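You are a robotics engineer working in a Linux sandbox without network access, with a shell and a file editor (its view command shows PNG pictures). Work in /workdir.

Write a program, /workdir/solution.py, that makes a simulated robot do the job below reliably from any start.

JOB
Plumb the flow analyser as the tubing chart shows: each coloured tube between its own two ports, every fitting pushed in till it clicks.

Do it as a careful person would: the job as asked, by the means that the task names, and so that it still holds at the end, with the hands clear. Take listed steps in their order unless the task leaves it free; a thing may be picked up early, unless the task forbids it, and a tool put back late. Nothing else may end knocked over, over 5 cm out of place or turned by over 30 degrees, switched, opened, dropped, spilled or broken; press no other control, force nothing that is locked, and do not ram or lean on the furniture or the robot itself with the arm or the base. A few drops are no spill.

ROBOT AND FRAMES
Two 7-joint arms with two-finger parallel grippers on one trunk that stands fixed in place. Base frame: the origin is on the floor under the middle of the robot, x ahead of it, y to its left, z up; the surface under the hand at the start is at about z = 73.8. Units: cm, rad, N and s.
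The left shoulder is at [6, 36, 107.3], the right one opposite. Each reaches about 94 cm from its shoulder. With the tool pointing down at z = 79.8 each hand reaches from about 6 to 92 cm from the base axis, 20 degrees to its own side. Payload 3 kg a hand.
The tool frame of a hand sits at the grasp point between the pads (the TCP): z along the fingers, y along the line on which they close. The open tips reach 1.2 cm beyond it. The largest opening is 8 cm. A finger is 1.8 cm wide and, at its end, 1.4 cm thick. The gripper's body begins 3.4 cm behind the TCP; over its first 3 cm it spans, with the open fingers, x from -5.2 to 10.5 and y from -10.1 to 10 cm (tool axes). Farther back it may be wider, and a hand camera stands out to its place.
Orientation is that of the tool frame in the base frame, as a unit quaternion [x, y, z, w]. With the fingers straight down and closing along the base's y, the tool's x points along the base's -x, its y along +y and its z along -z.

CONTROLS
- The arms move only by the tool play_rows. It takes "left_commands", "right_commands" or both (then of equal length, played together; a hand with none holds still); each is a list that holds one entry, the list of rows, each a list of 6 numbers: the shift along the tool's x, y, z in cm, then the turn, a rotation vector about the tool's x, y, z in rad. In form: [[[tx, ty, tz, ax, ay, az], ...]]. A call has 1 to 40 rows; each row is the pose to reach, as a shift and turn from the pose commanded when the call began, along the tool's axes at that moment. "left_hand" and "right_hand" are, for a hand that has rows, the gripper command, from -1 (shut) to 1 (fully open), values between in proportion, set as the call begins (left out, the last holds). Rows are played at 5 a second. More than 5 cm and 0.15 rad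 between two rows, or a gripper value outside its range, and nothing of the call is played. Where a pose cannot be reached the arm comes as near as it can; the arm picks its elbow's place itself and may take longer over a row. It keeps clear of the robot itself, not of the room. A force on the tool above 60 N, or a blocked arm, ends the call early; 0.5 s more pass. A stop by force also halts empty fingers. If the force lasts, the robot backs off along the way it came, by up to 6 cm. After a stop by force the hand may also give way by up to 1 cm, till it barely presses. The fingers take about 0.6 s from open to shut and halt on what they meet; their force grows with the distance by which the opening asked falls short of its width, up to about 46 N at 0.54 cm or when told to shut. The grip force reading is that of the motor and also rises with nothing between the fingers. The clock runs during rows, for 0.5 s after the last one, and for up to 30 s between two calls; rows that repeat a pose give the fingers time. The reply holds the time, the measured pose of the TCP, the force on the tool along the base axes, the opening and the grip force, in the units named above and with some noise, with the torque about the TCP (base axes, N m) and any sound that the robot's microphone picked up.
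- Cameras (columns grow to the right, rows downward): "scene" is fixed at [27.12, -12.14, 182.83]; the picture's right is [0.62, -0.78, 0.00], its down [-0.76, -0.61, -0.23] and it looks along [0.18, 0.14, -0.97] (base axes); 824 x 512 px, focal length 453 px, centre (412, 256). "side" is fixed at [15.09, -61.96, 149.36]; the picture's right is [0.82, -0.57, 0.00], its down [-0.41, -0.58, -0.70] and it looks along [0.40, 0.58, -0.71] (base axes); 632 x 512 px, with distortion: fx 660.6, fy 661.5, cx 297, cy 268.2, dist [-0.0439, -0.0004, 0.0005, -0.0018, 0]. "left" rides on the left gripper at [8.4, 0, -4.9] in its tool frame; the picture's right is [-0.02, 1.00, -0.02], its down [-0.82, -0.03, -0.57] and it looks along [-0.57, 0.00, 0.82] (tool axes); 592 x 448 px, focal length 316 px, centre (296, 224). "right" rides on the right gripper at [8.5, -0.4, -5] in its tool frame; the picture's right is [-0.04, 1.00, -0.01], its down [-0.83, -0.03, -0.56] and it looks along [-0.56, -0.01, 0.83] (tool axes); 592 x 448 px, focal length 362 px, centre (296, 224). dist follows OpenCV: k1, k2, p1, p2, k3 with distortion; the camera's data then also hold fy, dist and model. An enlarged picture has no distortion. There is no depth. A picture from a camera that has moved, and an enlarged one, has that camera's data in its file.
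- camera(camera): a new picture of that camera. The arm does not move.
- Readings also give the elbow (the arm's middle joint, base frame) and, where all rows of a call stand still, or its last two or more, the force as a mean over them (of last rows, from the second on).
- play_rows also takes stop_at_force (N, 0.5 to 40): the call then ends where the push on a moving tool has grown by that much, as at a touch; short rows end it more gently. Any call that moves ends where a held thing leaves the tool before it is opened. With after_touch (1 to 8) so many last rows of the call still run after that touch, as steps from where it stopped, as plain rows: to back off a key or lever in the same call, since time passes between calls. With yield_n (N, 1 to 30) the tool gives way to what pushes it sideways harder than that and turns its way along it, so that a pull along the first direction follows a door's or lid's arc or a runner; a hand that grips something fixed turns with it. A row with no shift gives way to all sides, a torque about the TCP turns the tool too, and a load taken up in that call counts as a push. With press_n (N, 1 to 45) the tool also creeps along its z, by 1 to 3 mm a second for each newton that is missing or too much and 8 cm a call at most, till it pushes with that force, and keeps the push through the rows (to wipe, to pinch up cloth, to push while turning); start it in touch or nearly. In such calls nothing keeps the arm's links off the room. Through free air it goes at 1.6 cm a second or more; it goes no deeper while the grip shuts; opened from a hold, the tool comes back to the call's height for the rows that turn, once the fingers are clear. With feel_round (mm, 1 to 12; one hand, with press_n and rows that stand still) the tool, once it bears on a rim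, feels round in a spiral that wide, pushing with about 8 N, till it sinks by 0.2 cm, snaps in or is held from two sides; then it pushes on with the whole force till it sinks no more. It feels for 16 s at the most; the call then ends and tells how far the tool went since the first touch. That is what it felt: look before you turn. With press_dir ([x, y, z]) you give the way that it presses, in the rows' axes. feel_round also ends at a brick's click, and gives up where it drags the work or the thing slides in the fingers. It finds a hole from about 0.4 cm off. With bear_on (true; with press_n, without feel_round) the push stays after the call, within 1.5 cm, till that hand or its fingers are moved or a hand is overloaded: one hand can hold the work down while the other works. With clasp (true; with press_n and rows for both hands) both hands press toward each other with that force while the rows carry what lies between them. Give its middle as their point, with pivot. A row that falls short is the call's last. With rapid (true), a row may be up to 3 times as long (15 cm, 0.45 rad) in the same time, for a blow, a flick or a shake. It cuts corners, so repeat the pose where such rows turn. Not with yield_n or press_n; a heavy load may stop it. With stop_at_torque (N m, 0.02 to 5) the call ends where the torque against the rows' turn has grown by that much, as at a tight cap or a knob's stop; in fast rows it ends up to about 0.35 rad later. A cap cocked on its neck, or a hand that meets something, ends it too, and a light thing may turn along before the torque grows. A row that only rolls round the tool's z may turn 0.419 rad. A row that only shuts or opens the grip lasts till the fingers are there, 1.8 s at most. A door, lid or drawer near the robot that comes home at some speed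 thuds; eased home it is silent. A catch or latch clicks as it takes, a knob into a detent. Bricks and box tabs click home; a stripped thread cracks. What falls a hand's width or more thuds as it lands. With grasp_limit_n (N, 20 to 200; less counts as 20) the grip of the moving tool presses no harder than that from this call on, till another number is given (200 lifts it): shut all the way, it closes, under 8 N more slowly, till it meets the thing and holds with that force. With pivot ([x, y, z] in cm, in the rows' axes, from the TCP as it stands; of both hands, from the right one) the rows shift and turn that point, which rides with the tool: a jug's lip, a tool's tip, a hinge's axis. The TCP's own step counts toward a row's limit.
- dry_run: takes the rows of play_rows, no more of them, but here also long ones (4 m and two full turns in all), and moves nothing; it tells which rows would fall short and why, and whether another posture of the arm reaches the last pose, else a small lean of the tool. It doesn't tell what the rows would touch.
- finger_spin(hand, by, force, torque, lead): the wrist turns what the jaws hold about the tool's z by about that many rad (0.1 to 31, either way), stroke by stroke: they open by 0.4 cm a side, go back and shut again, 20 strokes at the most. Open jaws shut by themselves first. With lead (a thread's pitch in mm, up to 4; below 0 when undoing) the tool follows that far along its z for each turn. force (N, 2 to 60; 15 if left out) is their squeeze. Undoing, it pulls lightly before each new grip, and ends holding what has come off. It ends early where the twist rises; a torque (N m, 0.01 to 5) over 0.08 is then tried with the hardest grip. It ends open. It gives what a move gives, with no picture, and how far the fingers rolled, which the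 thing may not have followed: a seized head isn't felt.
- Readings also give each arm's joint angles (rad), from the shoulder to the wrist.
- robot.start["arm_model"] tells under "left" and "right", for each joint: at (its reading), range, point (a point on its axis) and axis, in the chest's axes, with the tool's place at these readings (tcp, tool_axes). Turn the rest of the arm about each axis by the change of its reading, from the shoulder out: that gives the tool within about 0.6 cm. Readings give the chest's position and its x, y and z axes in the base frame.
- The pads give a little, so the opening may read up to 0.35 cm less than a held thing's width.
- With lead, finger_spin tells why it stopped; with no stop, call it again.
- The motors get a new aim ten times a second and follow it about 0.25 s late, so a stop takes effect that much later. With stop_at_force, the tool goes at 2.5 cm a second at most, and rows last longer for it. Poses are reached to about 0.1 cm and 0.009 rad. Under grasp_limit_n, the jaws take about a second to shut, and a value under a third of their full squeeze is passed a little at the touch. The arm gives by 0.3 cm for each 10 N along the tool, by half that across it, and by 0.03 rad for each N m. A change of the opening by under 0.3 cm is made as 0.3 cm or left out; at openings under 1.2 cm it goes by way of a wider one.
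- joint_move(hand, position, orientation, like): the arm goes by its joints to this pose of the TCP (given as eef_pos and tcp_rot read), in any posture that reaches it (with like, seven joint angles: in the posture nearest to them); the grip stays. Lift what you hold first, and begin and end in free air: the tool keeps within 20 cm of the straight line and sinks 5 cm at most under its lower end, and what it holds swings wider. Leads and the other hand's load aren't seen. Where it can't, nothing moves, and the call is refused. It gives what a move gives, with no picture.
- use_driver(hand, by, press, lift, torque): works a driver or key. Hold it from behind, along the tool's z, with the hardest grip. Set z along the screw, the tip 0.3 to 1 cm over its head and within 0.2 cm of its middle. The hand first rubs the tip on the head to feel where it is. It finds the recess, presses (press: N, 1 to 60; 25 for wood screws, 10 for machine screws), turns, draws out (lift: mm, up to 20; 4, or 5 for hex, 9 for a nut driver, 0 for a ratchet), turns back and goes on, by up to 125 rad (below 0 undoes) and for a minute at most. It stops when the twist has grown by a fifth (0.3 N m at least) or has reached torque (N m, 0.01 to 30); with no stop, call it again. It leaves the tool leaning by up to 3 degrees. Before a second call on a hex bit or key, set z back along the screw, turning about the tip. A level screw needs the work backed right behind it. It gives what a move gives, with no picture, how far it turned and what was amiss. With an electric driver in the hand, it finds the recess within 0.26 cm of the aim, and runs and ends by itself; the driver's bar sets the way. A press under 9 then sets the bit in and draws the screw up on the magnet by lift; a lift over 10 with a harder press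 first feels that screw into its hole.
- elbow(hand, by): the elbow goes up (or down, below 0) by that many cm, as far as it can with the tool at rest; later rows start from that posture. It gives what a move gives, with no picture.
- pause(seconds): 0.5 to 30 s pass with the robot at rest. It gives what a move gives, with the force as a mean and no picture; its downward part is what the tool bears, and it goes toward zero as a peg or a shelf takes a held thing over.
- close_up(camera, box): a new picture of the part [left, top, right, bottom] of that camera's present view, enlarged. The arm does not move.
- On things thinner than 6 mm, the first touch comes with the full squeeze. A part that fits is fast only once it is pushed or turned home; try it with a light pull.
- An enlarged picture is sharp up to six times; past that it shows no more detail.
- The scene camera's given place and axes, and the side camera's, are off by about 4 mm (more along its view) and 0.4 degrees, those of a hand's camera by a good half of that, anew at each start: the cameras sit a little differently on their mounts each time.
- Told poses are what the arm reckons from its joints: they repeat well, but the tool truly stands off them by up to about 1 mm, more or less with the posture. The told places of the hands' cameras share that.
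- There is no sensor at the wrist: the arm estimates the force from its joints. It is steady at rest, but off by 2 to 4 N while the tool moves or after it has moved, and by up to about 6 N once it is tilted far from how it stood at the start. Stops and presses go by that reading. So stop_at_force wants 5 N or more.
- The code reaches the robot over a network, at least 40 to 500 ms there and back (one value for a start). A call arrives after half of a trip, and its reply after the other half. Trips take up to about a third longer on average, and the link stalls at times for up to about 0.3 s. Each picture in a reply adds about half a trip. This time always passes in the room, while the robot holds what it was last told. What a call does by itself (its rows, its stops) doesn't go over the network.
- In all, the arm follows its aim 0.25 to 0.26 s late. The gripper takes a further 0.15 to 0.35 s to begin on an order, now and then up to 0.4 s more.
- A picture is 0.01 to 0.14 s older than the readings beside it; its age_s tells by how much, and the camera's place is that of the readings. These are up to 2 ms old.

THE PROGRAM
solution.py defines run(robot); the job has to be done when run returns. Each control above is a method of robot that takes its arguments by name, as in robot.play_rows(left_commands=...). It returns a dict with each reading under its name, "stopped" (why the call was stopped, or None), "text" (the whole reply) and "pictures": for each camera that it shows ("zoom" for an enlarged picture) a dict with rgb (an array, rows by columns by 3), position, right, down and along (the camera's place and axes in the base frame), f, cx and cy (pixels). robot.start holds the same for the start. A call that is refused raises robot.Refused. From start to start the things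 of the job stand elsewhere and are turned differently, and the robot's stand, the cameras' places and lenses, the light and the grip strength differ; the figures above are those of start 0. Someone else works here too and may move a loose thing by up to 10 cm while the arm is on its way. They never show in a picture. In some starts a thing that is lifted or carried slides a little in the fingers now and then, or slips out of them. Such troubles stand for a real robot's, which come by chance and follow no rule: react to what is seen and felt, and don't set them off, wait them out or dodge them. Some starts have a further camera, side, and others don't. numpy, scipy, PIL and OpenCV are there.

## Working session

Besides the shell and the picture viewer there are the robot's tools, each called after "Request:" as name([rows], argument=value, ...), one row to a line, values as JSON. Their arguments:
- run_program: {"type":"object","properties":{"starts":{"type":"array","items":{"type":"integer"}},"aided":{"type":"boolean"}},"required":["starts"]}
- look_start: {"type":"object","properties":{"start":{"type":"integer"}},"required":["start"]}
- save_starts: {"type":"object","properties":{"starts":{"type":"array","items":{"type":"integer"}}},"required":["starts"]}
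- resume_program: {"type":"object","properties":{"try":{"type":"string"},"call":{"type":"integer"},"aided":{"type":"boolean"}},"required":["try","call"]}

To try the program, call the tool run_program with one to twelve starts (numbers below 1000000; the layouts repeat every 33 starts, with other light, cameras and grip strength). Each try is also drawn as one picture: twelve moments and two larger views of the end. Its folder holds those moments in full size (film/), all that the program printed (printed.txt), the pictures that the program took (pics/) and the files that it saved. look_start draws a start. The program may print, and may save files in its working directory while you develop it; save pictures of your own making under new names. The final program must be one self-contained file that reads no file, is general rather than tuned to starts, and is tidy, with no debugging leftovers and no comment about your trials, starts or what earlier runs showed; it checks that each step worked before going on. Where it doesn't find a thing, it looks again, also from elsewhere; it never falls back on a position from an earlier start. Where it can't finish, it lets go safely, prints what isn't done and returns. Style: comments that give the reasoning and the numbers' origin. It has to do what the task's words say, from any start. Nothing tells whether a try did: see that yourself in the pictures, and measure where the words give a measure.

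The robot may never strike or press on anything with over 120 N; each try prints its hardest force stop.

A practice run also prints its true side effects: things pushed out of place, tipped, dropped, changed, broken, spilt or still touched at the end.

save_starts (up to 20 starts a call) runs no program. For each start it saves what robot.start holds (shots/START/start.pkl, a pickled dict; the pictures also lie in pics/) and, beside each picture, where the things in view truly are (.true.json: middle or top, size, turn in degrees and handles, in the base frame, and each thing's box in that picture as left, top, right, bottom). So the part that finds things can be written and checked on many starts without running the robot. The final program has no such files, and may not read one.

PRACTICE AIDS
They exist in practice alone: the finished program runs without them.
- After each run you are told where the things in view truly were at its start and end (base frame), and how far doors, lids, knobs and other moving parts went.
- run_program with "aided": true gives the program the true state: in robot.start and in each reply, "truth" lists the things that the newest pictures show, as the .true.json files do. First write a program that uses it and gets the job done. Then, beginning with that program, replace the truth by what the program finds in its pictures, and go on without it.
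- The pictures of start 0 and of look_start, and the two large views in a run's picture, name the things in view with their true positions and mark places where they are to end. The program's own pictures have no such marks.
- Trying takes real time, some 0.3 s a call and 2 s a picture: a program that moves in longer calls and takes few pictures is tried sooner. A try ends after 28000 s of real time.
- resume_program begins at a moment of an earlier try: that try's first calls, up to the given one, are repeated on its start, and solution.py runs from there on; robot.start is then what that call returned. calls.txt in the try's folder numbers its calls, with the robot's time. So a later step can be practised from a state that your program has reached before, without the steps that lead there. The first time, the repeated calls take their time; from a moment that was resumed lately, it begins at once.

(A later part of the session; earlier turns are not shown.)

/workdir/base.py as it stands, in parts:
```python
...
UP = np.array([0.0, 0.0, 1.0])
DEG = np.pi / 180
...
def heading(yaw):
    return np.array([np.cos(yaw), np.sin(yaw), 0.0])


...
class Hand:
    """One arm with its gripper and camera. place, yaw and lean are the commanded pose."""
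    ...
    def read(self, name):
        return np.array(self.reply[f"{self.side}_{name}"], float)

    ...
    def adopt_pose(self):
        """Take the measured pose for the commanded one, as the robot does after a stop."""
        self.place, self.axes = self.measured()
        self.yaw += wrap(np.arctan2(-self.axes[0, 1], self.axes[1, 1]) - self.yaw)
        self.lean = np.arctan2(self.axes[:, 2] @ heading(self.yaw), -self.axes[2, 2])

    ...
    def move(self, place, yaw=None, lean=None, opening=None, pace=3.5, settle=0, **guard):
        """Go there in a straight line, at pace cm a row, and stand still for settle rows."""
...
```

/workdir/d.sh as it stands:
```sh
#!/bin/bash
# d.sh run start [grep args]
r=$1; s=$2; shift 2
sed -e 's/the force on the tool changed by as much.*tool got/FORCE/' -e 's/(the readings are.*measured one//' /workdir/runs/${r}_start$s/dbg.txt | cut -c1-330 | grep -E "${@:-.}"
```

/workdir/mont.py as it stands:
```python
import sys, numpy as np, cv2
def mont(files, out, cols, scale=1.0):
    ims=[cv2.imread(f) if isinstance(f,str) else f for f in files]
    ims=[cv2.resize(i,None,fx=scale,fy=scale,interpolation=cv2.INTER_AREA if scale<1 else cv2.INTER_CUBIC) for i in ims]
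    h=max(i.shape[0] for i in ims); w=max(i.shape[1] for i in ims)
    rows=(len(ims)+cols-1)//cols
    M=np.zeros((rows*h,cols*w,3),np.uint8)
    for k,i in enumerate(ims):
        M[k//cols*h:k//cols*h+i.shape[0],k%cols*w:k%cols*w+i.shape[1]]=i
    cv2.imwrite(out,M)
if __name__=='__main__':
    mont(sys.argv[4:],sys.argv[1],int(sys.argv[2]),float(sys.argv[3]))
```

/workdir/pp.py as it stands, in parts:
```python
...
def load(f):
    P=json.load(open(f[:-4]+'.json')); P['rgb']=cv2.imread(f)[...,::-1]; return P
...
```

```bash
cd /workdir && cat src/e_job.py
```

```text
# ---------------------------------------------------------------------------------- the job

# Points on the hand that can meet something, in the tool's axes: the open fingers, their knees,
# the body, the block on its front, and the camera.
HAND_SHAPE = np.vstack([grid((-0.9, 0.9, 2), (-2.8, 2.8, 7), (-1, 1.2, 2)),
                        grid((-0.9, 0.9, 2), (-3.9, 3.9, 7), (-3, -1.9, 2)),
                        grid((-2.2, 2.2, 3), (-10.1, 10.1, 15), (-9, -3.4, 3)),
                        grid((-5.2, -3, 2), (-1.6, 1.6, 3), (-7.9, -4.3, 2)),
                        grid((7.2, 10.5, 2), (-2.5, 2.5, 4), (-8.1, -4.8, 2))])


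class Job:
    def __init__(self, hands):
        self.hands, self.hand = hands, hands[0]
        self.panel = survey(hands)
        self.colours = read_chart(hands, self.panel)
        self.plugged = {}           # port: the scale of the fitting that is home in it
        self.refuge = None          # the pose in which to put down what the hand holds
        self.failed_at = []         # where fittings lay that couldn't be taken
        self.failures = Counter()   # by colour
        self.colour = None
        dbg("panel", self.panel.origin, self.panel.yaw / DEG, self.colours)  #DBG

    # -- what is known

    def ports_of(self, colour):
        return [port for port in range(PORT_COUNT) if self.colours[port] == colour]

    def open_ports(self, colour):
        return [port for port in self.ports_of(colour) if port not in self.plugged]

    def fits(self, place, yaw, lean):
        """Whether the hand in this pose clears the modules and the plugged fittings."""
        out, side, up = self.panel.local(place + HAND_SHAPE @ attitude(yaw, lean).T).T
        beside = np.abs(side[:, None] - self.panel.sides[list(self.plugged)]).min(1, initial=9)
        on_fitting = (out < 2 * HEX_HALF + CONE + 0.4) & (beside < 1.5) & (up < PORT_HEIGHT + 1.2)
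        return not np.any(on_fitting | (out < 0.5) & (up < 14))

    def hindrance(self, layout, fitting, place, yaw, lean):
        if not self.fits(place, yaw, lean) or abs(wrap(yaw - self.panel.yaw)) > 110 * DEG:
            return BLOCKED
        return layout.hindrance(fitting, place, yaw, {self.colours[p] for p in self.plugged})

    def covering(self, layout, colour):
        """The cost of plugging a tube now, for the loose fittings that its arch would cover.

        The arch is about half an ellipse, 34 cm long, between the cones of its two fittings.
        """
        left, right = self.panel.sides[self.ports_of(colour)]
        half, turn = (left - right) / 2, np.linspace(0, np.pi, 40)
        depth = np.sqrt(max(2 * (34 / np.pi) ** 2 - half ** 2, 0))
        arch = cKDTree(np.column_stack([2 * HEX_HALF + CONE + depth * np.sin(turn),
                                        right + half * (1 + np.cos(turn))]))
        cost = 0
        for other in set(HUES) - {colour}:
            gaps = [arch.query(self.panel.local(fitting.middle)[:2])[0]
                    for fitting in layout.fittings if fitting.colour == other]
            covered = np.interp(gaps, (1.5, 4, 12), (1, 0.1, 0))
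            cost += covered.sum() + BLOCKED * min(covered, default=0)
        return cost

    # -- looking and choosing

    def use(self, hand):
        self.hand = hand
        for other in self.hands:
            if other is not hand:
                other.park()

    def look(self, eye, target, hands):
        """A view from eye toward target, by the one of these hands that gets there best."""
        poses = {hand: hand.pose_to_see(eye, target, self.panel.yaw) for hand in hands}
        self.use(min(hands, key=lambda hand: hand.strain(*poses[hand])))
        place, yaw, lean = poses[self.hand]
        self.hand.travel(self.within_reach(place, yaw, lean), yaw, lean, opening=8)
        return self.hand.view()

    def within_reach(self, place, yaw, lean):
        """The place, or the nearest to it toward the shoulder that the hand in use reaches."""
        for _ in range(20):
            if self.hand.strain(place, yaw, lean) > 1:
                place = place + unit((self.hand.shoulder - place) * [1, 1, 0])
        return place

    def scan(self, colours, sides):
        """Look down from one station after another till the loose fittings are all seen."""
        panel, layout = self.panel, Layout(self.panel)
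        stations = [(26, side) for side in sides] + [(16, 0), (20, 36), (20, -36), (34, 8)]
        for out, side in stations:
            layout.add(self.look(panel.at(out, side, 40), panel.at(out - 15, side, 0), self.hands))
            seen = Counter(fitting.colour for fitting in layout.fittings)
            if all(seen[colour] >= len(self.open_ports(colour)) for colour in colours):
                break
        dbg("scan", [(f.colour[0], *panel.local(f.middle)[:2].round().astype(int).tolist(), round((f.yaw - panel.yaw) / DEG)) for f in layout.fittings])  #DBG
        return layout

    def choose(self, layout, colours):
        """The fitting to take next, its port, and the hand for it.

        The left end of a tube goes to its left port, so that it keeps the bend it has.
        """
        options = []
        for fitting in layout.fittings:
            if fitting.colour not in colours:
                continue
            port = self.open_ports(fitting.colour)[-1 if layout.bight(fitting) > 0 else 0]
            cost = (self.hindrance(layout, fitting, *fitting.grasp())
                    + self.covering(layout, fitting.colour) + 4 * self.failures_at(fitting))
            for hand in self.hands:
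                to_take = hand.strain(*fitting.grasp())
                to_plug = hand.strain(self.panel.ports[port], self.panel.yaw, LEAN)
                # The free end is laid to the bight's side, and is easier to take on the inside.
                extra = (3 * max(to_take, to_plug) + 30 * (to_take > 1) + 15 * (to_plug > 1)
                         + 0.3 * (layout.bight(fitting) == hand.sign))
                options.append((cost + extra, fitting, port, hand))
        if not options:
            raise Trouble(f"no loose fitting is seen of: {', '.join(colours)}")
        return min(options, key=lambda option: option[0])[1:]

    def failures_at(self, fitting):
        return sum(np.linalg.norm(place - fitting.middle) < 2 for place in self.failed_at)

    def spot_beside(self, layout, port, way):
        """Where a tube's free end is to lie once its other end is in this port: far enough out
        for the hand to fit before the modules, and near enough to leave the tube slack."""
        side = self.panel.sides[port]
        return layout.clear_spot(self.colours[port], (14, 19), (side + 8 * way, side + 18 * way),
                                 self.failed_at)

    def resting_pose(self, layout, colour, side):
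        """A clear place near this side for a loose fitting, and the yaw that it rests in."""
        first, second = self.ports_of(colour)
        for port, way in ((first, -1), (second, 1)):
            if port in self.plugged:
                return self.spot_beside(layout, port, way), self.panel.yaw + way * 50 * DEG
        spot = layout.clear_spot(colour, (12, 22), (side - 9, side + 9), self.failed_at)
        return spot, self.panel.yaw

    # -- taking and putting down

    def lower(self, place):
        """Go straight down to the place, or till the fingers rest lightly on something."""
        hand, rest = self.hand, self.hand.read("force")[2]
        with suppress(Trouble):
            hand.move(place, stop_at_force=SNAG)
        if hand.read("force")[2] - rest > 4:
            hand.move([*hand.place[:2], hand.read("eef_pos")[2] + 0.03])
        return hand.read("eef_pos")[2] - place[2]

    def take_fitting(self, top, fitting, crowded):
        """Fix the fitting's pose with a second, slanting view from just above, and grip it."""
        hand = self.hand
        place, yaw, lean = fitting.grasp()
        hand.travel(place + 6 * UP, yaw, lean, opening=OPEN)
        fitting = fit_fitting([top, hand.view()], fitting, [0.5, 0.5, 0.5, 0.2, 0.2, 0.3, 0.04],
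                              [fitting, fitting.changed((0, 0, 0.5), roll=0.4)])
        dbg_fit("two", fitting)  #DBG
        if fitting.match < 0.5:
            raise Trouble("the fitting isn't where it was seen")
        place, yaw, lean = fitting.grasp()
        # Beside another tube the pads stay above that, so as not to pinch it too.
        place[2] = max(place[2], self.panel.bench + FINGER_DROP + (TUBE if crowded else 0))
        hand.move(place + 4 * UP, yaw, stop_at_force=SNAG)
        short = self.lower(place)
        if short > 0.45:
            raise Trouble("the fingers came down on something")
        self.refuge = (hand.place, yaw, lean)
        width = hand.grip(0) / fitting.scale
        dbg("grasp", width, "short", short, "crowded", crowded, hand.read("force"), hand.read("grip_force"), hand.read("joint angles"))  #DBG
        # The pads give, so the opening reads 1.3 across the flats and 1.5 across the corners.
        if not 1.2 < width < 1.6:
            raise Trouble("the fingers didn't close on the fitting alone")
        hand.note_hold(fitting)

    def drag_clear(self, layout, fitting):
        """Bring a fitting that can't be taken where it lies to a clear place, by its tube."""
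        hand, grasps = self.hand, []
        for behind, (place, toward) in enumerate(layout.trace(fitting)[2:], 5):
            yaw = self.panel.yaw + wrap(2 * (toward - self.panel.yaw)) / 2
            pose = (place + 1.1 * UP, yaw, 0)
            cost = 3 * self.hindrance(layout, fitting, *pose) + 30 * (hand.strain(*pose) > 1)
            grasps.append((cost + behind, behind, toward, pose))
        cost, behind, toward, (place, yaw, lean) = min(
            grasps, key=lambda grasp: grasp[0], default=(np.inf, 0, 0, (0, 0, 0)))
        dbg("drag", cost, behind, len(grasps))  #DBG
        if cost > 30:
            raise Trouble("there is no room to take the fitting or its tube")
        hand.travel(place + 3 * UP, yaw, lean, opening=2)
        self.lower(place - 0.15 * UP)
        self.refuge = (hand.place, yaw, lean)
        width = hand.grip(0)
        dbg("tube", width, hand.read("eef_pos") - place)  #DBG
        if not 0.1 < width < 1.4 * TUBE:
            raise Trouble("the fingers didn't close on the tube alone")
        spot, rest_yaw = self.resting_pose(layout, fitting.colour, self.panel.local(place)[1])
        turn = np.clip(wrap(rest_yaw - toward), *(np.array([-80, 80]) * DEG + self.panel.yaw - yaw))
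        hand.move(hand.place + 8 * UP, stop_at_force=SNAG)
        self.refuge = (spot - behind * heading(toward + turn) + 1.5 * UP, yaw + turn, lean)
        self.put_down()

    def put_down(self):
        """Lay what the hand holds on the bench, from above, and lift the hand."""
        hand = self.hand
        if self.refuge and hand.read("opening") > 0.1:
            place, yaw, lean = self.refuge
            place = self.within_reach(place, yaw, lean)
            with suppress(Trouble):
                if np.linalg.norm((place - hand.place)[:2]) > 2:
                    high = max(hand.place[2], self.panel.bench + 9)
                    hand.move([*hand.place[:2], high], stop_at_force=SNAG)
                    hand.move([*place[:2], high], yaw, lean, stop_at_force=SNAG)
            self.lower([*hand.place[:2], place[2]])
        if self.refuge:
            hand.grip(OPEN)
        self.refuge = None
        hand.rise()

    def carry_tube(self, layout, port, way):
        """Hoist the tube till it hangs free of the others, and lay it down before its ports.

        It hangs 6.5 cm behind the hand, and its free end stays where it first touches the bench.
        """
        hand, panel = self.hand, self.panel
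        top = panel.at(14, panel.local(hand.place)[1], HANG + 7)
        hand.move(self.within_reach(top, panel.yaw, LEAN), panel.yaw, stop_at_force=SNAG)
        spot = self.spot_beside(layout, port, way)
        dbg("spot", panel.local(spot))  #DBG
        over = self.within_reach(spot + 6.5 * panel.ahead + (HANG + 7) * UP, panel.yaw, LEAN)
        hand.move(over, pace=1.5, settle=8)
        place, yaw = self.resting_pose(layout, self.colours[port], panel.sides[port])
        self.refuge = (place + (FINGER_DROP + 0.2) * UP, yaw, LEAN)
        hand.move(over - 13 * UP, pace=1.5)
        hand.move(panel.at(9, panel.sides[port] + 4 * way, 16), pace=1.5)

    # -- plugging

    def see_held(self, *also):
        """Measure how the fitting sits in the fingers: it may have slid, rolled or tipped."""
        hand, guess = self.hand, self.hand.held()
        view = hand.close_up(np.vstack([guess.middle + grid(*[(-1.3, 1.3, 2)] * 3), *also]))
        starts = [guess.changed(pitch=pitch, roll=roll) for pitch in (0, -0.3, 0.3)
                  for roll in (0, 30 * DEG)]
        fitting = fit_fitting([view], guess, [0.3, 0.3, 0.3, 0.02, 0.3, 1, 0.01], starts, tail_rims)
        dbg_fit("held", fitting, guess)  #DBG
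        if fitting.match < 0.55:
            raise Trouble("the fitting isn't seen to sit well in the fingers")
        hand.note_hold(fitting)
        return view

    def line_up(self, port, way):
        """Bring the stem before the port. Gives the TCP's place with the fitting home.

        Fitting and port are seen in one picture, so the errors of arm and camera cancel. The
        hand stands off to the side that the tube bends to, where that doesn't hide the port.
        """
        hand, panel, aim = self.hand, self.panel, self.panel.ports[port]
        hand.move(panel.at(9, panel.sides[port] + 2.5 * way, PORT_HEIGHT + 6.5), panel.yaw, LEAN,
                  stop_at_force=SNAG)
        view = self.see_held(aim + grid((0, 0, 1), (-1.2, 1.2, 2), (-1.2, 1.2, 2)))
        (seen,), (clarity,) = centre_on_bores(view, aim[None], panel.left)
        dbg("port", port, (panel.axes @ (seen - aim))[1:], clarity)  #DBG
        if clarity > 0.45:
            aim = seen
        held = hand.held()
        yaw, lean = hand.yaw + wrap(panel.yaw - held.yaw), hand.lean - held.pitch
        home = aim - hand.held(np.zeros(3), attitude(yaw, lean)).point(HEX_HALF)
        # The pads' front corner is 1.3 cm ahead of the TCP; half the stem has to go in at least.
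        if abs(held.pitch) > 20 * DEG or panel.local(home)[0] < 1.3 - STEM / 2:
            raise Trouble("the fitting has slid too far in the fingers")
        hand.move(home - 3 * panel.ahead, yaw, lean, stop_at_force=SNAG)
        hand.move(home - (STEM + 0.5) * panel.ahead, pace=0.5, settle=3)
        return home

    def push(self, home, limit):
        """Push along the port's axis in steps of 2 mm. Gives SNAPPED, ENTERED or MISSED.

        The arm gives sideways under the load, and a cocked fitting jams: so each step steers
        back to the axis, yielding a little to a side force, and a stiff one is wiggled.
        """
        hand, panel = self.hand, self.panel
        rest, touch, wiggles = hand.read("force"), None, 0
        log = []  #DBG
        while "snap" not in hand.reply["text"]:
            force, off = hand.read("force") - rest, hand.read("eef_pos") - home
            push, depth = -force @ panel.ahead, off @ panel.ahead
            if push > 3 or depth > -.6: log.append(f"{depth:.2f}:{push:.0f}")  #DBG
            if touch is None and push > 4:
                touch = (push, depth)
            # In the bore, 10 N more take the stem about 0.25 cm on; on the face it stands still.
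            if touch and push > touch[0] + 10 and depth < touch[1] + 0.07 and limit < FULL_PUSH:
                dbg("push MISSED", " ".join(log))  #DBG
                return MISSED
            if depth > 0.3 or wiggles > 12:
                dbg("push ENTERED", " ".join(log), "|", panel.axes @ off, panel.axes @ force)  #DBG
                return ENTERED
            off -= 0.025 * force * (push > 4)
            if push > 22:
                wiggles += 1
                off -= 0.12 * heading(wiggles * 60 * DEG)[:2] @ panel.axes[1:]
            steer = 0.8 * (off - (off @ panel.ahead) * panel.ahead)
            hand.move(hand.place + 0.2 * (push < limit) * panel.ahead - steer)
        # The snap comes up to 2 mm before the stop.
        hand.move(hand.place + 0.25 * panel.ahead)
        dbg("push ok", " ".join(log), "|", panel.axes @ (hand.read("eef_pos") - home), panel.axes @ (hand.read("force") - rest), hand.read("opening"))  #DBG
        return SNAPPED

    def let_go(self):
        """Take the push off, so that the arm doesn't spring forward, and open the fingers."""
        self.hand.move(self.hand.read("eef_pos"))
        self.hand.grip(OPEN)

    def seat(self, port, scale):
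        """Push a fitting that sticks in its port home by its rear face, the fingers closed
        loosely round the cone: this doesn't hang on the pads' friction."""
        hand, panel = self.hand, self.panel
        home = panel.ports[port] + 0.85 * UP - (2 * HEX_HALF * scale + 1.25) * panel.ahead
        hand.move(home - (STEM + 0.2) * panel.ahead, panel.yaw, LEAN, stop_at_force=SNAG)
        hand.grip(2 * CONE_RADIUS * scale + 0.12)
        snapped = self.push(home, FULL_PUSH) == SNAPPED
        self.let_go()
        return snapped

    def plug(self, port, way):
        hand, panel = self.hand, self.panel
        for _ in range(3):
            home, scale = self.line_up(port, way), hand.held().scale
            outcome = self.push(home, GRIP_PUSH)
            if outcome != MISSED:
                self.let_go()
                if outcome == SNAPPED or self.seat(port, scale):
                    self.plugged[port], self.refuge = scale, None
                    hand.rise()
                    return
                # The fingers are just behind the body now: take it again, to pull it out.
                hand.move(hand.place + 1.85 * panel.ahead, stop_at_force=SNAG)
                if hand.grip(0) < 1.1:
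                    raise Trouble("the fitting has fallen out of its port")
                middle = hand.place + 0.6 * panel.ahead - 0.85 * UP
                hand.note_hold(Fitting(self.colours[port], [*middle, panel.yaw, 0, 0, scale]))
            hand.move(hand.read("eef_pos") - 3 * panel.ahead, pace=0.5)
        raise Trouble("the fitting didn't snap in")

    # -- the whole

    def step(self, colours):
        """Plug one fitting, or else bring one to where it can be taken."""
        panel = self.panel
        begun = [colour for colour in colours if len(self.open_ports(colour)) == 1]
        self.colour = (begun or colours)[0]
        if begun:
            colours = begun[:1]
            layout = self.scan(colours, [panel.sides[self.ports_of(self.colour)].mean()])
        else:
            layout = self.scan(colours, [22, -22])
        fitting, port, hand = self.choose(layout, colours)
        self.colour = fitting.colour
        dbg("==", fitting.colour, port, hand.side, "t", hand.reply["t"])  #DBG
        top = self.look(fitting.middle + 26 * UP - 7 * panel.ahead,
                        fitting.middle + 3 * panel.ahead, [hand])
        close = Layout(panel)
        close.add(top)
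        fitting = close.find(fitting, 2.5)
        if not fitting:
            raise Trouble("the fitting isn't where it was seen")
        hindrance = self.hindrance(close, fitting, *fitting.grasp())
        tried = self.failures_at(fitting)
        self.failed_at.append(fitting.middle)
        if hindrance == BLOCKED or tried >= 2 or hand.strain(*fitting.grasp()) > 1.02:
            dbg("blocked", hindrance, tried, hand.strain(*fitting.grasp()), self.fits(*fitting.grasp()))  #DBG
            if begun or tried:
                self.drag_clear(close, fitting)
            return
        self.take_fitting(top, fitting, hindrance == CROWDED)
        hand.move([*hand.place[:2], panel.bench + 11], stop_at_force=SNAG)
        way = 1 if port == self.ports_of(self.colour)[1] else -1
        if hand.strain(panel.ports[port], panel.yaw, LEAN) > 1:
            spot, yaw = self.resting_pose(layout, self.colour, -panel.origin[1])
            self.refuge = (spot + (FINGER_DROP + 0.2) * UP, yaw, LEAN)
            self.put_down()
            return
        if not begun:
            self.carry_tube(layout, port, way)
        self.failed_at.pop()
        self.plug(port, way)

    def inspect(self, port):
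        """Look at a plugged port: the fitting has to be there, with no gap to the face."""
        panel, scale = self.panel, self.plugged[port]
        middle = panel.ports[port] - HEX_HALF * scale * panel.ahead
        guess = Fitting(self.colours[port], [*middle, panel.yaw, 0, 0, scale])
        for side in (0, 6, -6):
            view = self.look(middle + np.array([11, side, 20]) @ panel.axes, middle, self.hands)
            seen = fit_fitting([view], guess, [0.5, 0.1, 0.05, 0.03, 0.03, 1, 0.01],
                               [guess, guess.changed(roll=30 * DEG)])
            dbg("inspect", port, seen.match, panel.local(seen.point(HEX_HALF))[0])  #DBG
            if seen.match > 0.45 and panel.local(seen.point(HEX_HALF))[0] < 0.3:
                return
        if seen.match > 0.45:
            self.hand.travel(seen.point(-3) + 0.85 * UP, panel.yaw, LEAN, opening=OPEN)
            self.seat(port, scale)
        else:
            del self.plugged[port]
        raise Trouble("a fitting wasn't home")

    def finish(self):
        """Work till all is plugged and seen to be so; give a tube up after eight failures."""
        for _ in range(50):
            hopeful = [colour for colour in HUES if self.failures[colour] < 8]
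            colours = [colour for colour in hopeful if self.open_ports(colour)]
            try:
                self.put_down()
                if colours:
                    self.step(colours)
                    continue
                for port in sorted(self.plugged):
                    self.colour = self.colours[port]
                    if self.colour in hopeful:
                        self.inspect(port)
                break
            except Trouble as trouble:
                print(f"{self.colour} tube: {trouble}")
                dbg("TROUBLE", self.colour, str(trouble)[:60])  #DBG
                self.failures[self.colour] += 1
        return [colour for colour in HUES if self.open_ports(colour) or self.failures[colour] >= 8]


def run(robot):
    hands = [Hand(robot, "left"), Hand(robot, "right")]
    try:
        undone = Job(hands).finish()
        print(f"Not done: the {', '.join(undone)} tube." if undone else "All ten fittings are home.")
    except Trouble as trouble:
        print(f"No tube is plumbed: {trouble}.")
    for hand in hands:
        with suppress(Trouble):
            hand.park()
```

```bash
cd /workdir && ls runs | tail -30 && ls runs/013_start12 && cat pp.py && ls shots | head -50 && cat runs/013_start12/printed.txt | head -60
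```

```text
002_start0
003_start0
004_start0
005_start0
006_start0
007_start0
008_start0
009_start0
010_start12
010_start15
010_start16
010_start3
010_start4
010_start9
011_start0
011_start16
011_start3
012_start0
013_start0
013_start1
013_start12
013_start15
013_start3
014_start3
calls.txt
dbg.txt
film
film.png
pics
printed.txt
solution.py
import sys,glob,re,json,cv2,numpy as np
from mont import mont
def pics(run):
    a,b=run.split('_'); d=f'/workdir/runs/{a}_start{b}'
    calls=[int(re.match(r'\s*(\d+)',l).group(1)) for l in open(d+'/calls.txt') if re.match(r'\s*\d+',l) and ('camera' in l or 'close_up' in l)]
    files=sorted((f for f in glob.glob(d+'/pics/*.png') if '/000_' not in f),key=lambda f:int(f.split('/')[-1].split('_')[0]))
    assert len(calls)==len(files),(len(calls),len(files))
    return dict(zip(calls,files))
def load(f):
    P=json.load(open(f[:-4]+'.json')); P['rgb']=cv2.imread(f)[...,::-1]; return P
if __name__=='__main__':
    ims=[]
    for a in sys.argv[3:]:
        if ':' in a: r,a=a.split(':'); M=pics(r)
        k=max(c for c in M if c<=int(a))
        im=cv2.imread(M[k])[::-1,::-1].copy(); cv2.putText(im,f'{r}:{k}',(4,22),0,.7,(0,255,255),2); ims.append(im)
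    mont(ims,'my/a.png',int(sys.argv[1]),float(sys.argv[2]))
0
1
10
11
12
13
14
15
16
17
18
19
2
3
4
5
6
7
8
9
red tube: there is no room to take the fitting or its tube
red tube: there is no room to take the fitting or its tube
red tube: there is no room to take the fitting or its tube
red tube: there is no room to take the fitting or its tube
red tube: there is no room to take the fitting or its tube
red tube: there is no room to take the fitting or its tube
red tube: there is no room to take the fitting or its tube
red tube: there is no room to take the fitting or its tube
Not done: the red tube.
```

View /workdir/start0/pics/000_side.png

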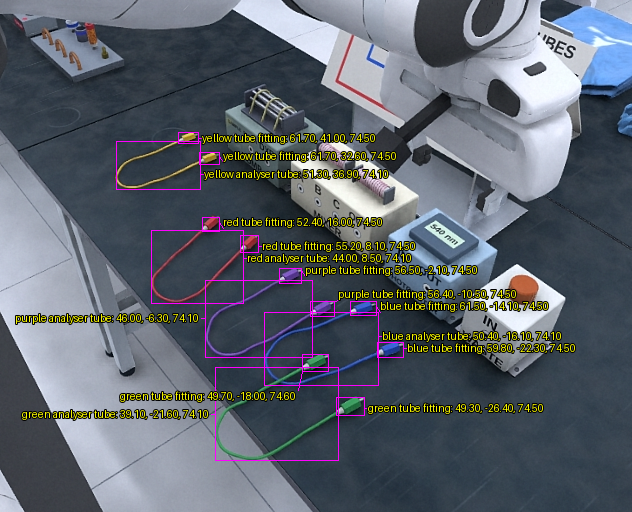

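View /workdir/runs/013_start12/film.png

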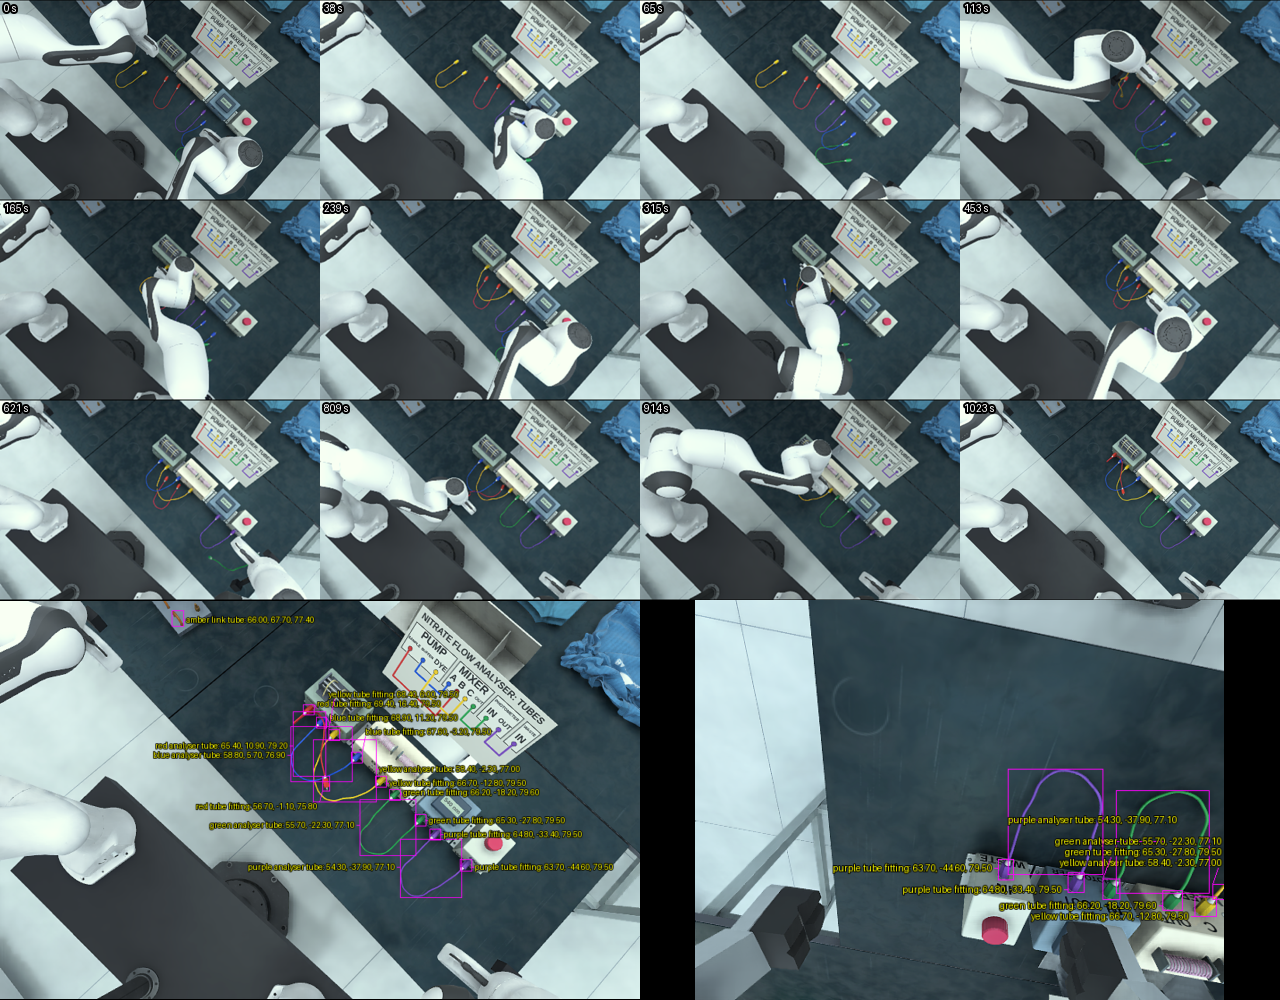

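```bash
cd /workdir && ./d.sh 013 12 'panel|==|scan|spot|TROUBLE|blocked|drag' | head -50; echo; ./d.sh 013 15 'panel|==|scan|spot|TROUBLE|blocked|drag' | head -60
```

```text
#29 panel [67.72 -14.21 74.94] -5.33 (red,blue,yellow,blue,red,yellow,green,green,purple,purple)
#37 scan [(r,5,16,13),(r,3,8,12),(y,12,28,-7),(y,11,36,-8),(p,4,-13,3),(p,4,-4,3),(g,21,-32,-36),(g,16,-26,-35),(b,9,-25,-5),(b,8,-17,-4)]
#37 == yellow 2 left t 57.10
#50 spot [15.67 9.23 0.00]
#79 scan [(r,5,16,13),(r,3,8,14),(y,14,7,-53),(b,9,-25,-3),(b,8,-17,-5),(p,4,-13,2),(p,4,-4,4)]
#79 == yellow 5 right t 160.70
#120 scan [(r,5,16,13),(r,3,8,14),(b,8,-17,-2),(p,4,-13,4),(p,4,-4,4),(g,21,-32,-36),(g,16,-26,-35),(b,9,-25,-4)]
#120 == blue 3 right t 240.50
#132 spot [16.50 23.90 0.00]
#162 scan [(r,5,16,14),(r,3,8,14),(b,16,24,62),(p,4,-13,5),(p,4,-4,4)]
#162 == blue 1 left t 340.30
#201 scan [(r,5,16,13),(r,3,8,10),(p,4,-13,4),(p,4,-4,4),(g,21,-32,-35),(g,16,-26,-36)]
#201 == purple 9 right t 413.20
#213 spot [16.50 -17.63 0.00]
#239 scan [(r,3,8,13),(g,16,-26,-37),(p,16,-16,57)]
#239 == purple 8 right t 498.20
#279 scan [(r,5,16,13),(r,3,8,9),(g,21,-32,-36),(g,16,-26,-38)]
#279 == green 7 right t 575.60
#291 spot [16.50 -0.83 0.00]
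#318 scan [(r,5,16,15),(r,3,8,15),(g,15,0,59)]
#318 == green 6 right t 670.50
#355 scan [(r,5,16,15),(r,3,8,10)]
#355 == red 0 left t 746.50
#358 blocked 10 0 0.77 False
#361 scan [(r,5,16,14),(r,3,8,11)]
#361 == red 4 right t 741.00
#365 blocked 10 0 0.75 False
#369 scan [(r,5,16,14),(r,3,8,10)]
#369 == red 0 left t 778.20
#372 blocked 10 1 0.77 False
#372 drag 11 5 9
#386 scan [(r,25,16,179),(r,20,16,6),(r,2,2,-45)]
#386 == red 0 left t 826.60
#398 spot [19.00 12.63 0.00]
#422 scan [(r,12,12,-128),(r,2,32,-187)]
#422 == red 4 left t 909.60
#425 blocked 10 0 0.80 False
#425 drag 35 5 12
#425 TROUBLE red there is no room to take the fitting or its tube
#428 scan [(r,12,12,-127),(r,2,32,174)]
#428 == red 4 left t 919.30
#431 blocked 10 1 0.80 False
#431 drag 35 5 12
#431 TROUBLE red there is no room to take the fitting or its tube
#434 scan [(r,12,12,-127),(r,4,32,-179),(r,2,32,-186)]
#434 == red 4 left t 928.90
#437 blocked 10 2 0.80 False
#437 drag 35 5 12
#437 TROUBLE red there is no room to take the fitting or its tube
#440 scan [(r,12,12,-128)]

#31 panel [80.32 -6.46 74.53] 2.84 (red,blue,yellow,blue,red,yellow,green,green,purple,purple)
#39 scan [(r,15,19,25),(r,11,11,25),(y,11,25,-24),(y,8,33,-24),(p,10,6,20),(p,7,-2,21),(g,4,-42,1),(g,4,-34,0),(b,7,-9,11),(b,5,-18,11)]
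#39 == purple 9 right t 60.70
#51 spot [17.33 -15.56 0.00]
#76 scan [(g,4,-42,-3),(g,4,-34,-1),(b,7,-9,12),(b,5,-18,10),(p,17,-16,66)]
#76 == purple 8 right t 142.00
#114 scan [(r,15,19,25),(r,11,11,25),(y,11,25,-23),(y,8,33,-24),(g,4,-42,0),(g,4,-34,-2),(b,7,-9,11),(b,5,-18,11)]
#114 == green 7 right t 214.60
#117 blocked 10 0 0.85 False
#125 scan [(r,15,19,24),(r,11,11,26),(y,11,25,-23),(y,8,33,-24),(g,4,-42,-4),(g,4,-34,0),(b,7,-9,11),(b,5,-18,11)]
#125 == yellow 2 left t 234.20
#138 spot [14.00 4.32 0.00]
#164 scan [(r,15,19,26),(r,11,11,25),(y,14,6,-58),(b,7,-9,11)]
#164 == yellow 5 right t 243.20
#202 scan [(r,15,19,26),(r,11,11,25),(g,4,-42,-4),(g,4,-34,0),(b,7,-9,11),(b,5,-18,12)]
#202 == red 4 right t 401.70
#214 spot [17.33 19.10 0.00]
#239 scan [(r,18,20,71)]
#239 == red 0 left t 485.10
#276 scan [(g,4,-42,1),(g,4,-34,0),(b,7,-9,10),(b,5,-18,10)]
#276 == green 6 right t 549.60
#279 blocked 10 0 0.83 False
#287 scan [(g,4,-42,-3),(g,4,-34,0),(b,7,-9,11),(b,5,-18,11)]
#287 == green 7 right t 571.90
#290 blocked 10 1 0.85 False
#290 drag 5 5 9
#309 scan [(g,16,-43,-4),(g,10,-35,-8),(b,7,-9,10),(b,5,-18,12)]
#309 == green 7 right t 629.10
#321 spot [16.50 -0.81 0.00]
#345 scan [(g,16,-1,59),(b,7,-9,11),(b,5,-18,9)]
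#345 == green 6 right t 711.90
#382 scan [(b,7,-9,11),(b,5,-18,10)]
#382 == blue 1 right t 782.00
#406 scan [(b,17,5,43),(b,3,-17,-29)]
#406 == blue 1 left t 841.20
#419 spot [19.00 15.44 0.00]
#425 TROUBLE blue the fitting has slid too far in the fingers
#433 scan [(b,17,10,-22),(b,16,25,-9)]
#433 == blue 1 left t 923.30
#445 spot [19.00 15.44 0.00]
#451 TROUBLE blue the fitting has slid too far in the fingers
#459 scan [(b,18,13,-26),(b,18,29,-10)]
#459 == blue 1 left t 995.70
#471 spot [19.00 15.44 0.00]
#477 TROUBLE blue the fitting has slid too far in the fingers
#485 scan [(b,20,12,-76),(b,17,24,52)]
#485 == blue 1 left t 1067.40
#497 spot [18.17 17.44 0.00]
#523 scan [(b,18,15,-116)]
#523 == blue 3 left t 1146.20
#526 blocked 10 0 0.78 True
#526 drag 6 6 12
#539 scan [(b,30,15,-171)]
#539 == blue 3 left t 1187.50
#542 blocked 10 0 0.73 True
#542 drag 5 5 12
#574 scan [(b,35,21,-163)]
#574 == blue 3 left t 1264.90
#578 blocked 10 0 0.71 True
#578 drag 5 5 12
```

```bash
cd /workdir && for s in 0 1 3 12 15; do echo "-- $s"; ./d.sh 013 $s 'push' | awk '{printf "%s %s:%s | ", $1,$3,$(NF-8)} END {print ""}'; done; cat t4.py | head -60; python3 - <<'E'
import json,glob
t=json.load(open(glob.glob('/workdir/shots/12/pics/*scene.true.json')[0]))
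for x in (t if isinstance(t,list) else t.get('things',t)): print(x)
E
```

```text
-- 0
#71 ok:-0.34:18 | #105 ok:-0.12:16 | #151 ok:-0.15:14 | #186 ok:-0.04:15 | #231 ok:-0.17:14 | #281 ok:-0.22:17 | #325 ok:-0.40:19 | #360 ok:-0.17:21 | #399 ok:-0.29:14 | #433 ok:-0.27:19 | 
-- 1
#71 ok:-0.27:22 | #121 ok:-0.31:26 | #163 ok:-0.43:22 | #206 ENTERED:-0.55:31 | #222 ok:-0.42:30 | #262 ok:-0.39:24 | #306 ok:-0.37:33 | #347 ok:-0.23:30 | #384 ok:-0.28:27 | #423 ok:-0.34:16 | #458 ok:-0.24:25 | 
-- 3
#82 ENTERED:-0.28:30 | #102 ok:-0.29:46 | #137 ok:-0.36:19 | #178 ok:-0.45:23 | #252 ok:-0.38:26 | #297 ok:-0.43:28 | #342 ENTERED:-0.41:34 | #523 ok:-0.43:19 | #557 ok:-0.31:26 | #611 ENTERED:-0.42:31 | #627 ok:-0.33:35 | #660 ok:-0.23:20 | 
-- 12
#72 ok:-0.06:20 | #109 ok:-0.09:28 | #155 ok:-0.29:25 | #191 ok:-0.15:27 | #233 ok:-0.37:26 | #268 ok:-0.23:25 | #312 ok:-0.17:22 | #348 ok:-0.16:19 | #416 ok:-0.82:26 | 
-- 15
#70 ok:-0.15:14 | #103 ok:-0.11:14 | #158 ok:-0.22:14 | #191 ok:-0.27:13 | #232 ok:-0.25:12 | #266 ok:-0.15:12 | #339 ok:-0.43:15 | #371 ok:-0.18:14 | #517 ok:-0.28:22 | 
import re,sys,json
exec(open('t1.py').read().split("if __name__")[0])
from pp import pics,load
ims=[]
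for run in ('011_3','011_16','011_0'):
    M=pics(run); a,b=run.split('_'); S=pickle.load(open(f'shots/{b}/start.pkl','rb'))
    lines=open(f'runs/{a}_start{b}/dbg.txt').read().split('\n'); o=[]
    for l,nx in zip(lines,lines[1:]):
        w=l.split()
        if w[1]=='==': col,h=w[2],w[4]
        if w[1]=='two': sc=float(w[3][1:])
        if w[1]=='held' and ' port ' in nx:
            v=View(load(M[int(w[0][1:])]),np.zeros(6)); v0=View(S['pictures'][h],np.zeros(6))
            T=v.axes@v0.axes.T; tcp=v.eye+T@(S[h+'_eef_pos']-v0.eye); R=T@Rotation.from_quat(S[h+'_tcp_rot']).as_matrix()
            yaw=np.arctan2(-R[0,1],R[1,1])
            g=Fitting(col,[*(tcp+0.6*heading(yaw)-0.8*UP),yaw,0,0,sc])
            f=fit_fitting([v],g,[.3,.3,.3,.03,.3,1,.01],[g.changed(pitch=p,roll=r) for p in (0,-.25,.25) for r in (0,30*DEG)],tail_rims)
            O=Outline(v,f,tail_rims,.1); gp=O.gaps(f)*O.blur; x=O.shape[:,0]; rr=np.hypot(*O.shape[:,1:].T)
            o.append(f"{col[0]}{w[0]} m{f.match:.2f} p{f.pitch/DEG:.1f}/{w[-1][5:]} y{(f.yaw-yaw)/DEG:.1f} g{np.median(gp[rr>.6]):.3f},{np.median(gp[(rr<.6)&(rr>.3)]):.3f},{np.median(gp[rr<.3]):.3f}")
            im=v.rgb[...,::-1].copy()
            for p in v.project(f.placed(np.vstack([tail_rims(v,f)[0],body_rims(v,f)[0]]))): cv2.circle(im,tuple(p.astype(int).tolist()),1,(0,255,0),-1)
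            c=v.project(f.point(-1.2)).astype(int); im=np.pad(im,((150,150),(150,150),(0,0)))
            ims.append(im[c[1]+20:c[1]+300,c[0]+10:c[0]+290][::-1,::-1].copy())
    print(run,' | '.join(o))
mont(ims[1::3][:8],'my/a.png',4,1)
{'name': 'red analyser tube', 'centre': [54.2, -3.3, 75.0], 'corners': [[63.2, -6.1, 75.4], [61.8, 2.2, 75.4], [48.3, -1.4, 74.9], [48.9, -7.1, 74.9]], 'top_z': 75.4, 'box': [395, 209, 456, 279]}
{'name': 'red tube fitting', 'centre': [63.9, 2.6, 75.5], 'size': [1.7, 1.5, 4.3], 'yaw': -81.0, 'tilt': 90, 'foot_top_z': [74.7, 76.2], 'box': [422, 193, 434, 209]}
{'name': 'red tube fitting', 'centre': [65.2, -5.7, 75.5], 'size': [1.7, 1.5, 4.3], 'yaw': -81.0, 'tilt': 90, 'foot_top_z': [74.7, 76.2], 'box': [454, 212, 465, 228]}
{'name': 'blue analyser tube', 'centre': [47.3, -31.3, 75.3], 'corners': [[56.0, -29.6, 75.4], [43.8, -26.2, 74.9], [41.5, -32.6, 75.5], [54.6, -37.9, 75.4]], 'top_z': 75.8, 'box': [467, 321, 517, 377]}
{'name': 'blue tube fitting', 'centre': [58.0, -29.9, 75.5], 'size': [1.7, 1.5, 4.3], 'yaw': -100.0, 'tilt': 90, 'foot_top_z': [74.7, 76.2], 'box': [516, 308, 531, 322]}
{'name': 'blue tube fitting', 'centre': [56.6, -38.2, 75.5], 'size': [1.7, 1.5, 4.3], 'yaw': -100.0, 'tilt': 90, 'foot_top_z': [74.7, 76.2]}
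{'name': 'yellow analyser tube', 'centre': [49.0, 20.9, 75.0], 'corners': [[58.1, 23.2, 75.4], [45.4, 25.3, 74.9], [42.4, 19.6, 74.9], [56.3, 15.0, 75.4]], 'top_z': 75.4, 'box': [298, 163, 365, 225]}
{'name': 'yellow tube fitting', 'centre': [60.1, 22.8, 75.5], 'size': [1.7, 1.5, 4.3], 'yaw': -102.0, 'tilt': 90, 'foot_top_z': [74.7, 76.2], 'box': [343, 152, 359, 164]}
{'name': 'yellow tube fitting', 'centre': [58.3, 14.6, 75.5], 'size': [1.7, 1.5, 4.3], 'yaw': -102.0, 'tilt': 90, 'foot_top_z': [74.7, 76.2], 'box': [364, 180, 380, 192]}
{'name': 'green analyser tube', 'centre': [38.9, -34.5, 75.0], 'corners': [[48.0, -36.9, 75.4], [36.5, -28.6, 74.9], [33.0, -33.8, 74.9], [42.4, -43.2, 75.4]], 'top_z': 75.4, 'box': [451, 378, 475, 417]}
{'name': 'green tube fitting', 'centre': [49.5, -38.3, 75.5], 'size': [1.7, 1.5, 4.3], 'yaw': -131.0, 'tilt': 90, 'foot_top_z': [74.7, 76.2]}
{'name': 'green tube fitting', 'centre': [44.0, -44.6, 75.5], 'size': [1.7, 1.5, 4.3], 'yaw': -131.0, 'tilt': 90, 'foot_top_z': [74.7, 76.2]}
{'name': 'purple analyser tube', 'centre': [52.5, -21.5, 75.0], 'corners': [[60.7, -26.2, 75.4], [61.2, -17.8, 75.4], [47.9, -17.9, 74.9], [46.1, -23.8, 74.9]], 'top_z': 75.4, 'box': [451, 268, 518, 338]}
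{'name': 'purple tube fitting', 'centre': [63.2, -17.9, 75.5], 'size': [1.7, 1.5, 4.3], 'yaw': -93.0, 'tilt': 90, 'foot_top_z': [74.7, 76.2], 'box': [488, 254, 503, 269]}
{'name': 'purple tube fitting', 'centre': [62.7, -26.3, 75.5], 'size': [1.7, 1.5, 4.3], 'yaw': -93.0, 'tilt': 90, 'foot_top_z': [74.7, 76.2], 'box': [517, 280, 531, 296]}
```

```bash
cd /workdir && cat t1.py; python3 - <<'E'
import json,glob
names=set()
for f in glob.glob('/workdir/shots/*/pics/*.true.json'):
    t=json.load(open(f))
    for x in t: names.add(x['name'])
print(names)
E
grep -h panel runs/*/dbg.txt | cut -c1-50; ls runs/010_start4; head -20 runs/010_start4/printed.txt | cut -c1-200
```

```text
import pickle,glob,time
exec(open('src/a_head.py').read()+open('src/b_vision.py').read())
from mont import mont
np.set_printoptions(precision=2,suppress=True)
COL={'red':(255,0,0),'yellow':(255,255,0),'green':(0,255,0),'blue':(0,80,255),'purple':(255,0,255)}
def lab(v):
    im=(v.rgb*0.35).astype(np.uint8)
    for c in HUES: im[v.mask(c)>0]=COL[c]
    return im[::-1,::-1,::-1].copy()
if __name__=='__main__':
  ims=[]
  for d in sorted(glob.glob('runs/010*')):
    L=pickle.load(open(d+'/log.pkl','rb'))
    V=[View(l['P'],np.zeros(6)) for l in L]
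    print(d,[len(port_pixels(v,78.4,heading(np.pi/2))) for v in V[:2]])
    for v,l in zip(V[3:],L[3:]):
        t0=time.time(); o=[]
        T=[t for t in l['r']['truth'] if 'fitting' in t['name'] and v.holds(v.project(t['centre']),8)]
        for c in HUES:
            for f in lying_fittings(v,c,T[0]['centre'][2]-.7,1,lambda p:p[0]<80):
                t=min(T,key=lambda t:np.linalg.norm(t['centre']-f.middle))
                o.append(f"{c[0]} {np.linalg.norm(t['centre']-f.point(.1)):.1f}/{f.yaw/DEG-t['yaw']-90:.0f} m{f.match:.2f} s{f.scale:.2f}")
        print('  ',len(T),len(o),'|'.join(o),round(time.time()-t0,1))
        ims.append(lab(v))
  mont(ims[:8],'my/a.png',4,0.7)
#31 panel [68.19 0.19 73.71] 3.09 [30.53 25.50 20.
#30 panel [74.68 2.24 72.83] 6.25 [30.42 25.53 20.
#32 panel [71.68 11.13 73.41] 2.65 [30.57 25.43 20
#31 panel [68.20 0.19 73.78] 3.09 (red,blue,yellow
#30 panel [77.85 -2.22 73.44] 5.04 (red,blue,yello
#29 panel [67.72 -14.21 74.94] -5.33 (red,blue,yel
#31 panel [80.32 -6.46 74.53] 2.84 (red,blue,yello
#32 panel [71.67 11.11 73.37] 2.64 (red,blue,yello
calls.txt
film
film.png
log.pkl
pics
printed.txt
solution.py
left t 1.8 at [ 48.    21.28 101.49] err [-0.04 -0.02 -0.03] [-0.004 -0.006 -0.002] F [0.3, 0.6, -0.2] op 8.0 0.2
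right t 3.5 at [ 48.13 -21.32 101.88] err [-0.07  0.02 -0.01] [ 0.003 -0.002  0.004] F [1.9, -1.2, 1.2] op 8.0 0.1
left t 6.2 at [ 57.75   8.94 113.96] err [-0.02 -0.06  0.01] [0.004 0.002 0.002] F [-0.5, -0.1, -0.2] op 8.0 0.0
left t 8.8 at [ 52.25  22.42 108.6 ] err [ 0.02 -0.03  0.06] [-0.002  0.001  0.002] F [1.1, 0.5, -0.9] op 8.0 0.1
right t 11.0 at [ 52.57 -22.61 108.73] err [-0.02 -0.09  0.02] [ 0.003 -0.001  0.004] F [-0.8, -0.6, -0.5] op 8.0 0.1Traceback (most recent call last):
  File "<stdin>", line 5, in <module>
TypeError: string indices must be integers, not 'str'
```

```bash
cd /workdir && tail -n +$(( $(wc -l < base.py) + 1 )) solution.py | head -70; ./d.sh 013 1 | sed -n '1,60p' | cut -c1-260 | grep -E 'held|port|push' | head -12; sed -n '52,62p' runs/013_start1/calls.txt | cut -c1-160
```

```text
def run(robot):
    h=Hand(robot,'left'); Y=2.65*DEG; A=heading(Y); L=heading(Y+np.pi/2); AX=np.array([-A,L,UP])
    p0,y0,l0=h.place.copy(),h.yaw,h.lean
    stem=(2.3*A-0.85*UP)@attitude(y0,l0); S0=p0+attitude(y0,l0)@stem
    for ds,du,dy,dl in [(0,0,0,0),(-.1,0,0,0),(.1,0,0,0),(0,.1,0,0),(0,-.1,0,0),(0,0,2,0),(0,0,-2,0),(0,0,0,2),(0,0,0,-2),(-.1,.1,0,0),(0,0,0,0)]:
        y,l=y0+dy*DEG,l0+dl*DEG; p=S0+ds*L+du*UP-attitude(y,l)@stem
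        h.move(p,y,l,pace=.5,settle=3); rest=h.read('force'); m0=h.read('moment'); log=[]; snap=False
        for k in range(16):
            off=h.read('eef_pos')-p
            h.move(h.place+.2*A-.8*(off-(off@A)*A))
            F=AX@(h.read('force')-rest); d=(h.read('eef_pos')-p)@A-1.5
            if F[0]>3: log.append(f"{d:.2f}:{F[0]:.0f}")
            snap='snap' in h.reply['text']
            if snap or F[0]>27: break
        rot=Rotation.from_matrix(h.measured()[1]@attitude(y,l).T).as_rotvec()/DEG
        print((ds,du,dy,dl),snap,' '.join(log),'F',F[1:].round(1),'M',(h.read('moment')-m0).round(2),'rot',rot.round(1),end=' ')
        pull=0
        for k in range(16):
            off=h.read('eef_pos')-p
            if off@A<.3: break
            h.move(h.place-.3*A-.8*(off-(off@A)*A)); pull=max(pull,(h.read('force')-rest)@A)
        print('pull',round(pull),h.read('opening'))
        if h.read('opening')<1.2 or off@A>.3: break
#57 held m0.93 s1.049 p4 r1 vs guess [0.07 0.02 0.06] y-0.2 err [0.18 0.11 0.03] y-0 truep2
#57 port 9 [0.03 0.04] 0.87
#71 push ok -0.76:3 -0.70:5 -0.59:8 -0.44:12 -0.38:13 -0.31:20 -0.27:22 | [-0.12 0.03 0.09] [25.50 0.04 5.00] 1.50
#107 held m0.89 s1.054 p-9 r0 vs guess [0.04 0.12 0.01] y-0.3 err [0.10 0.09 0.06] y-0 truep-11
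#107 port 8 [0.00 0.03] 0.83
#121 push ok -0.79:4 -0.70:7 -0.61:11 -0.47:14 -0.43:18 -0.36:21 -0.31:26 | [-0.09 -0.01 0.05] [27.52 -0.18 3.70] 1.54
#150 held m0.88 s1.040 p3 r59 vs guess [-0.08 0.03 0.12] y0.3 err [0.02 0.07 0.15] y0 truep0
#150 port 6 [-0.04 0.03] 0.83
#163 push ok -0.86:4 -0.76:6 -0.70:12 -0.57:12 -0.52:16 -0.43:22 | [-0.00 -0.02 0.11] [23.60 -1.23 5.70] 1.54
#183 held m0.88 s1.025 p2 r59 vs guess [-0.14 -0.02 0.08] y0.3 err [-0.15 0.10 0.16] y-0 truep0
#183 port 7 [-0.02 0.01] 0.83
#206 push ENTERED -1.06:6 -0.94:10 -0.90:12 -0.84:20 -0.69:20 -0.65:27 -0.58:30 -0.58:30 -0.57:31 -0.56:32 -0.56:32 -0.56:32 -0.55:30 -0.55:30 -0.55:30 -0.55:32 -0.55:32 -0.55:31 -0.54:30 | [0.54 -0.00 0.19] [29.71 -1.09 6.80]
52 106.5 s play_rows
53 109.0 s play_rows
54 111.9 s play_rows
55 114.6 s play_rows
56 115.8 s pause
57 115.9 s close_up
58 119.9 s play_rows
59 121.8 s play_rows
60 122.7 s play_rows
61 123.5 s play_rows
62 124.4 s play_rows
```

```bash
cd /workdir && cat src/[a-c]_*.py | grep -v '#DBG$' > base.py && cat base.py > solution.py && cat >> solution.py <<'E'

def run(robot):
    np.set_printoptions(precision=2,suppress=True)
    h=Hand(robot,'right'); Y=5.04*DEG; A=heading(Y); L=heading(Y+np.pi/2); AX=np.array([A,L,UP])
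    p0=h.place.copy()
    for ds,du in [(.2,-.15),(0,.25),(-.25,0),(0,-.25),(0,0)]:
        h.move(p0+ds*L+du*UP+.3*A,pace=.5,settle=3); rest=h.read('force'); t=h.reply['t']
        h.reply=robot.play_rows(right_commands=[[[0]*6]*3],press_n=10,feel_round=4,press_dir=(A@h.axes).tolist())
        print((ds,du),'t',round(h.reply['t']-t,1),AX@(h.read('eef_pos')-p0-1.5*A),AX@(h.read('force')-rest),h.reply['stopped'],[l for l in h.reply['text'].split('\n') if not l.startswith(('left_','right_','t:','chest'))])
        if 'snap' in h.reply['text'].split('heard')[-1] and 'heard' in h.reply['text']: break
        h.adopt_pose()
        h.move(h.place-1.5*A,pace=.3)
E
```

```text
(no output)
```

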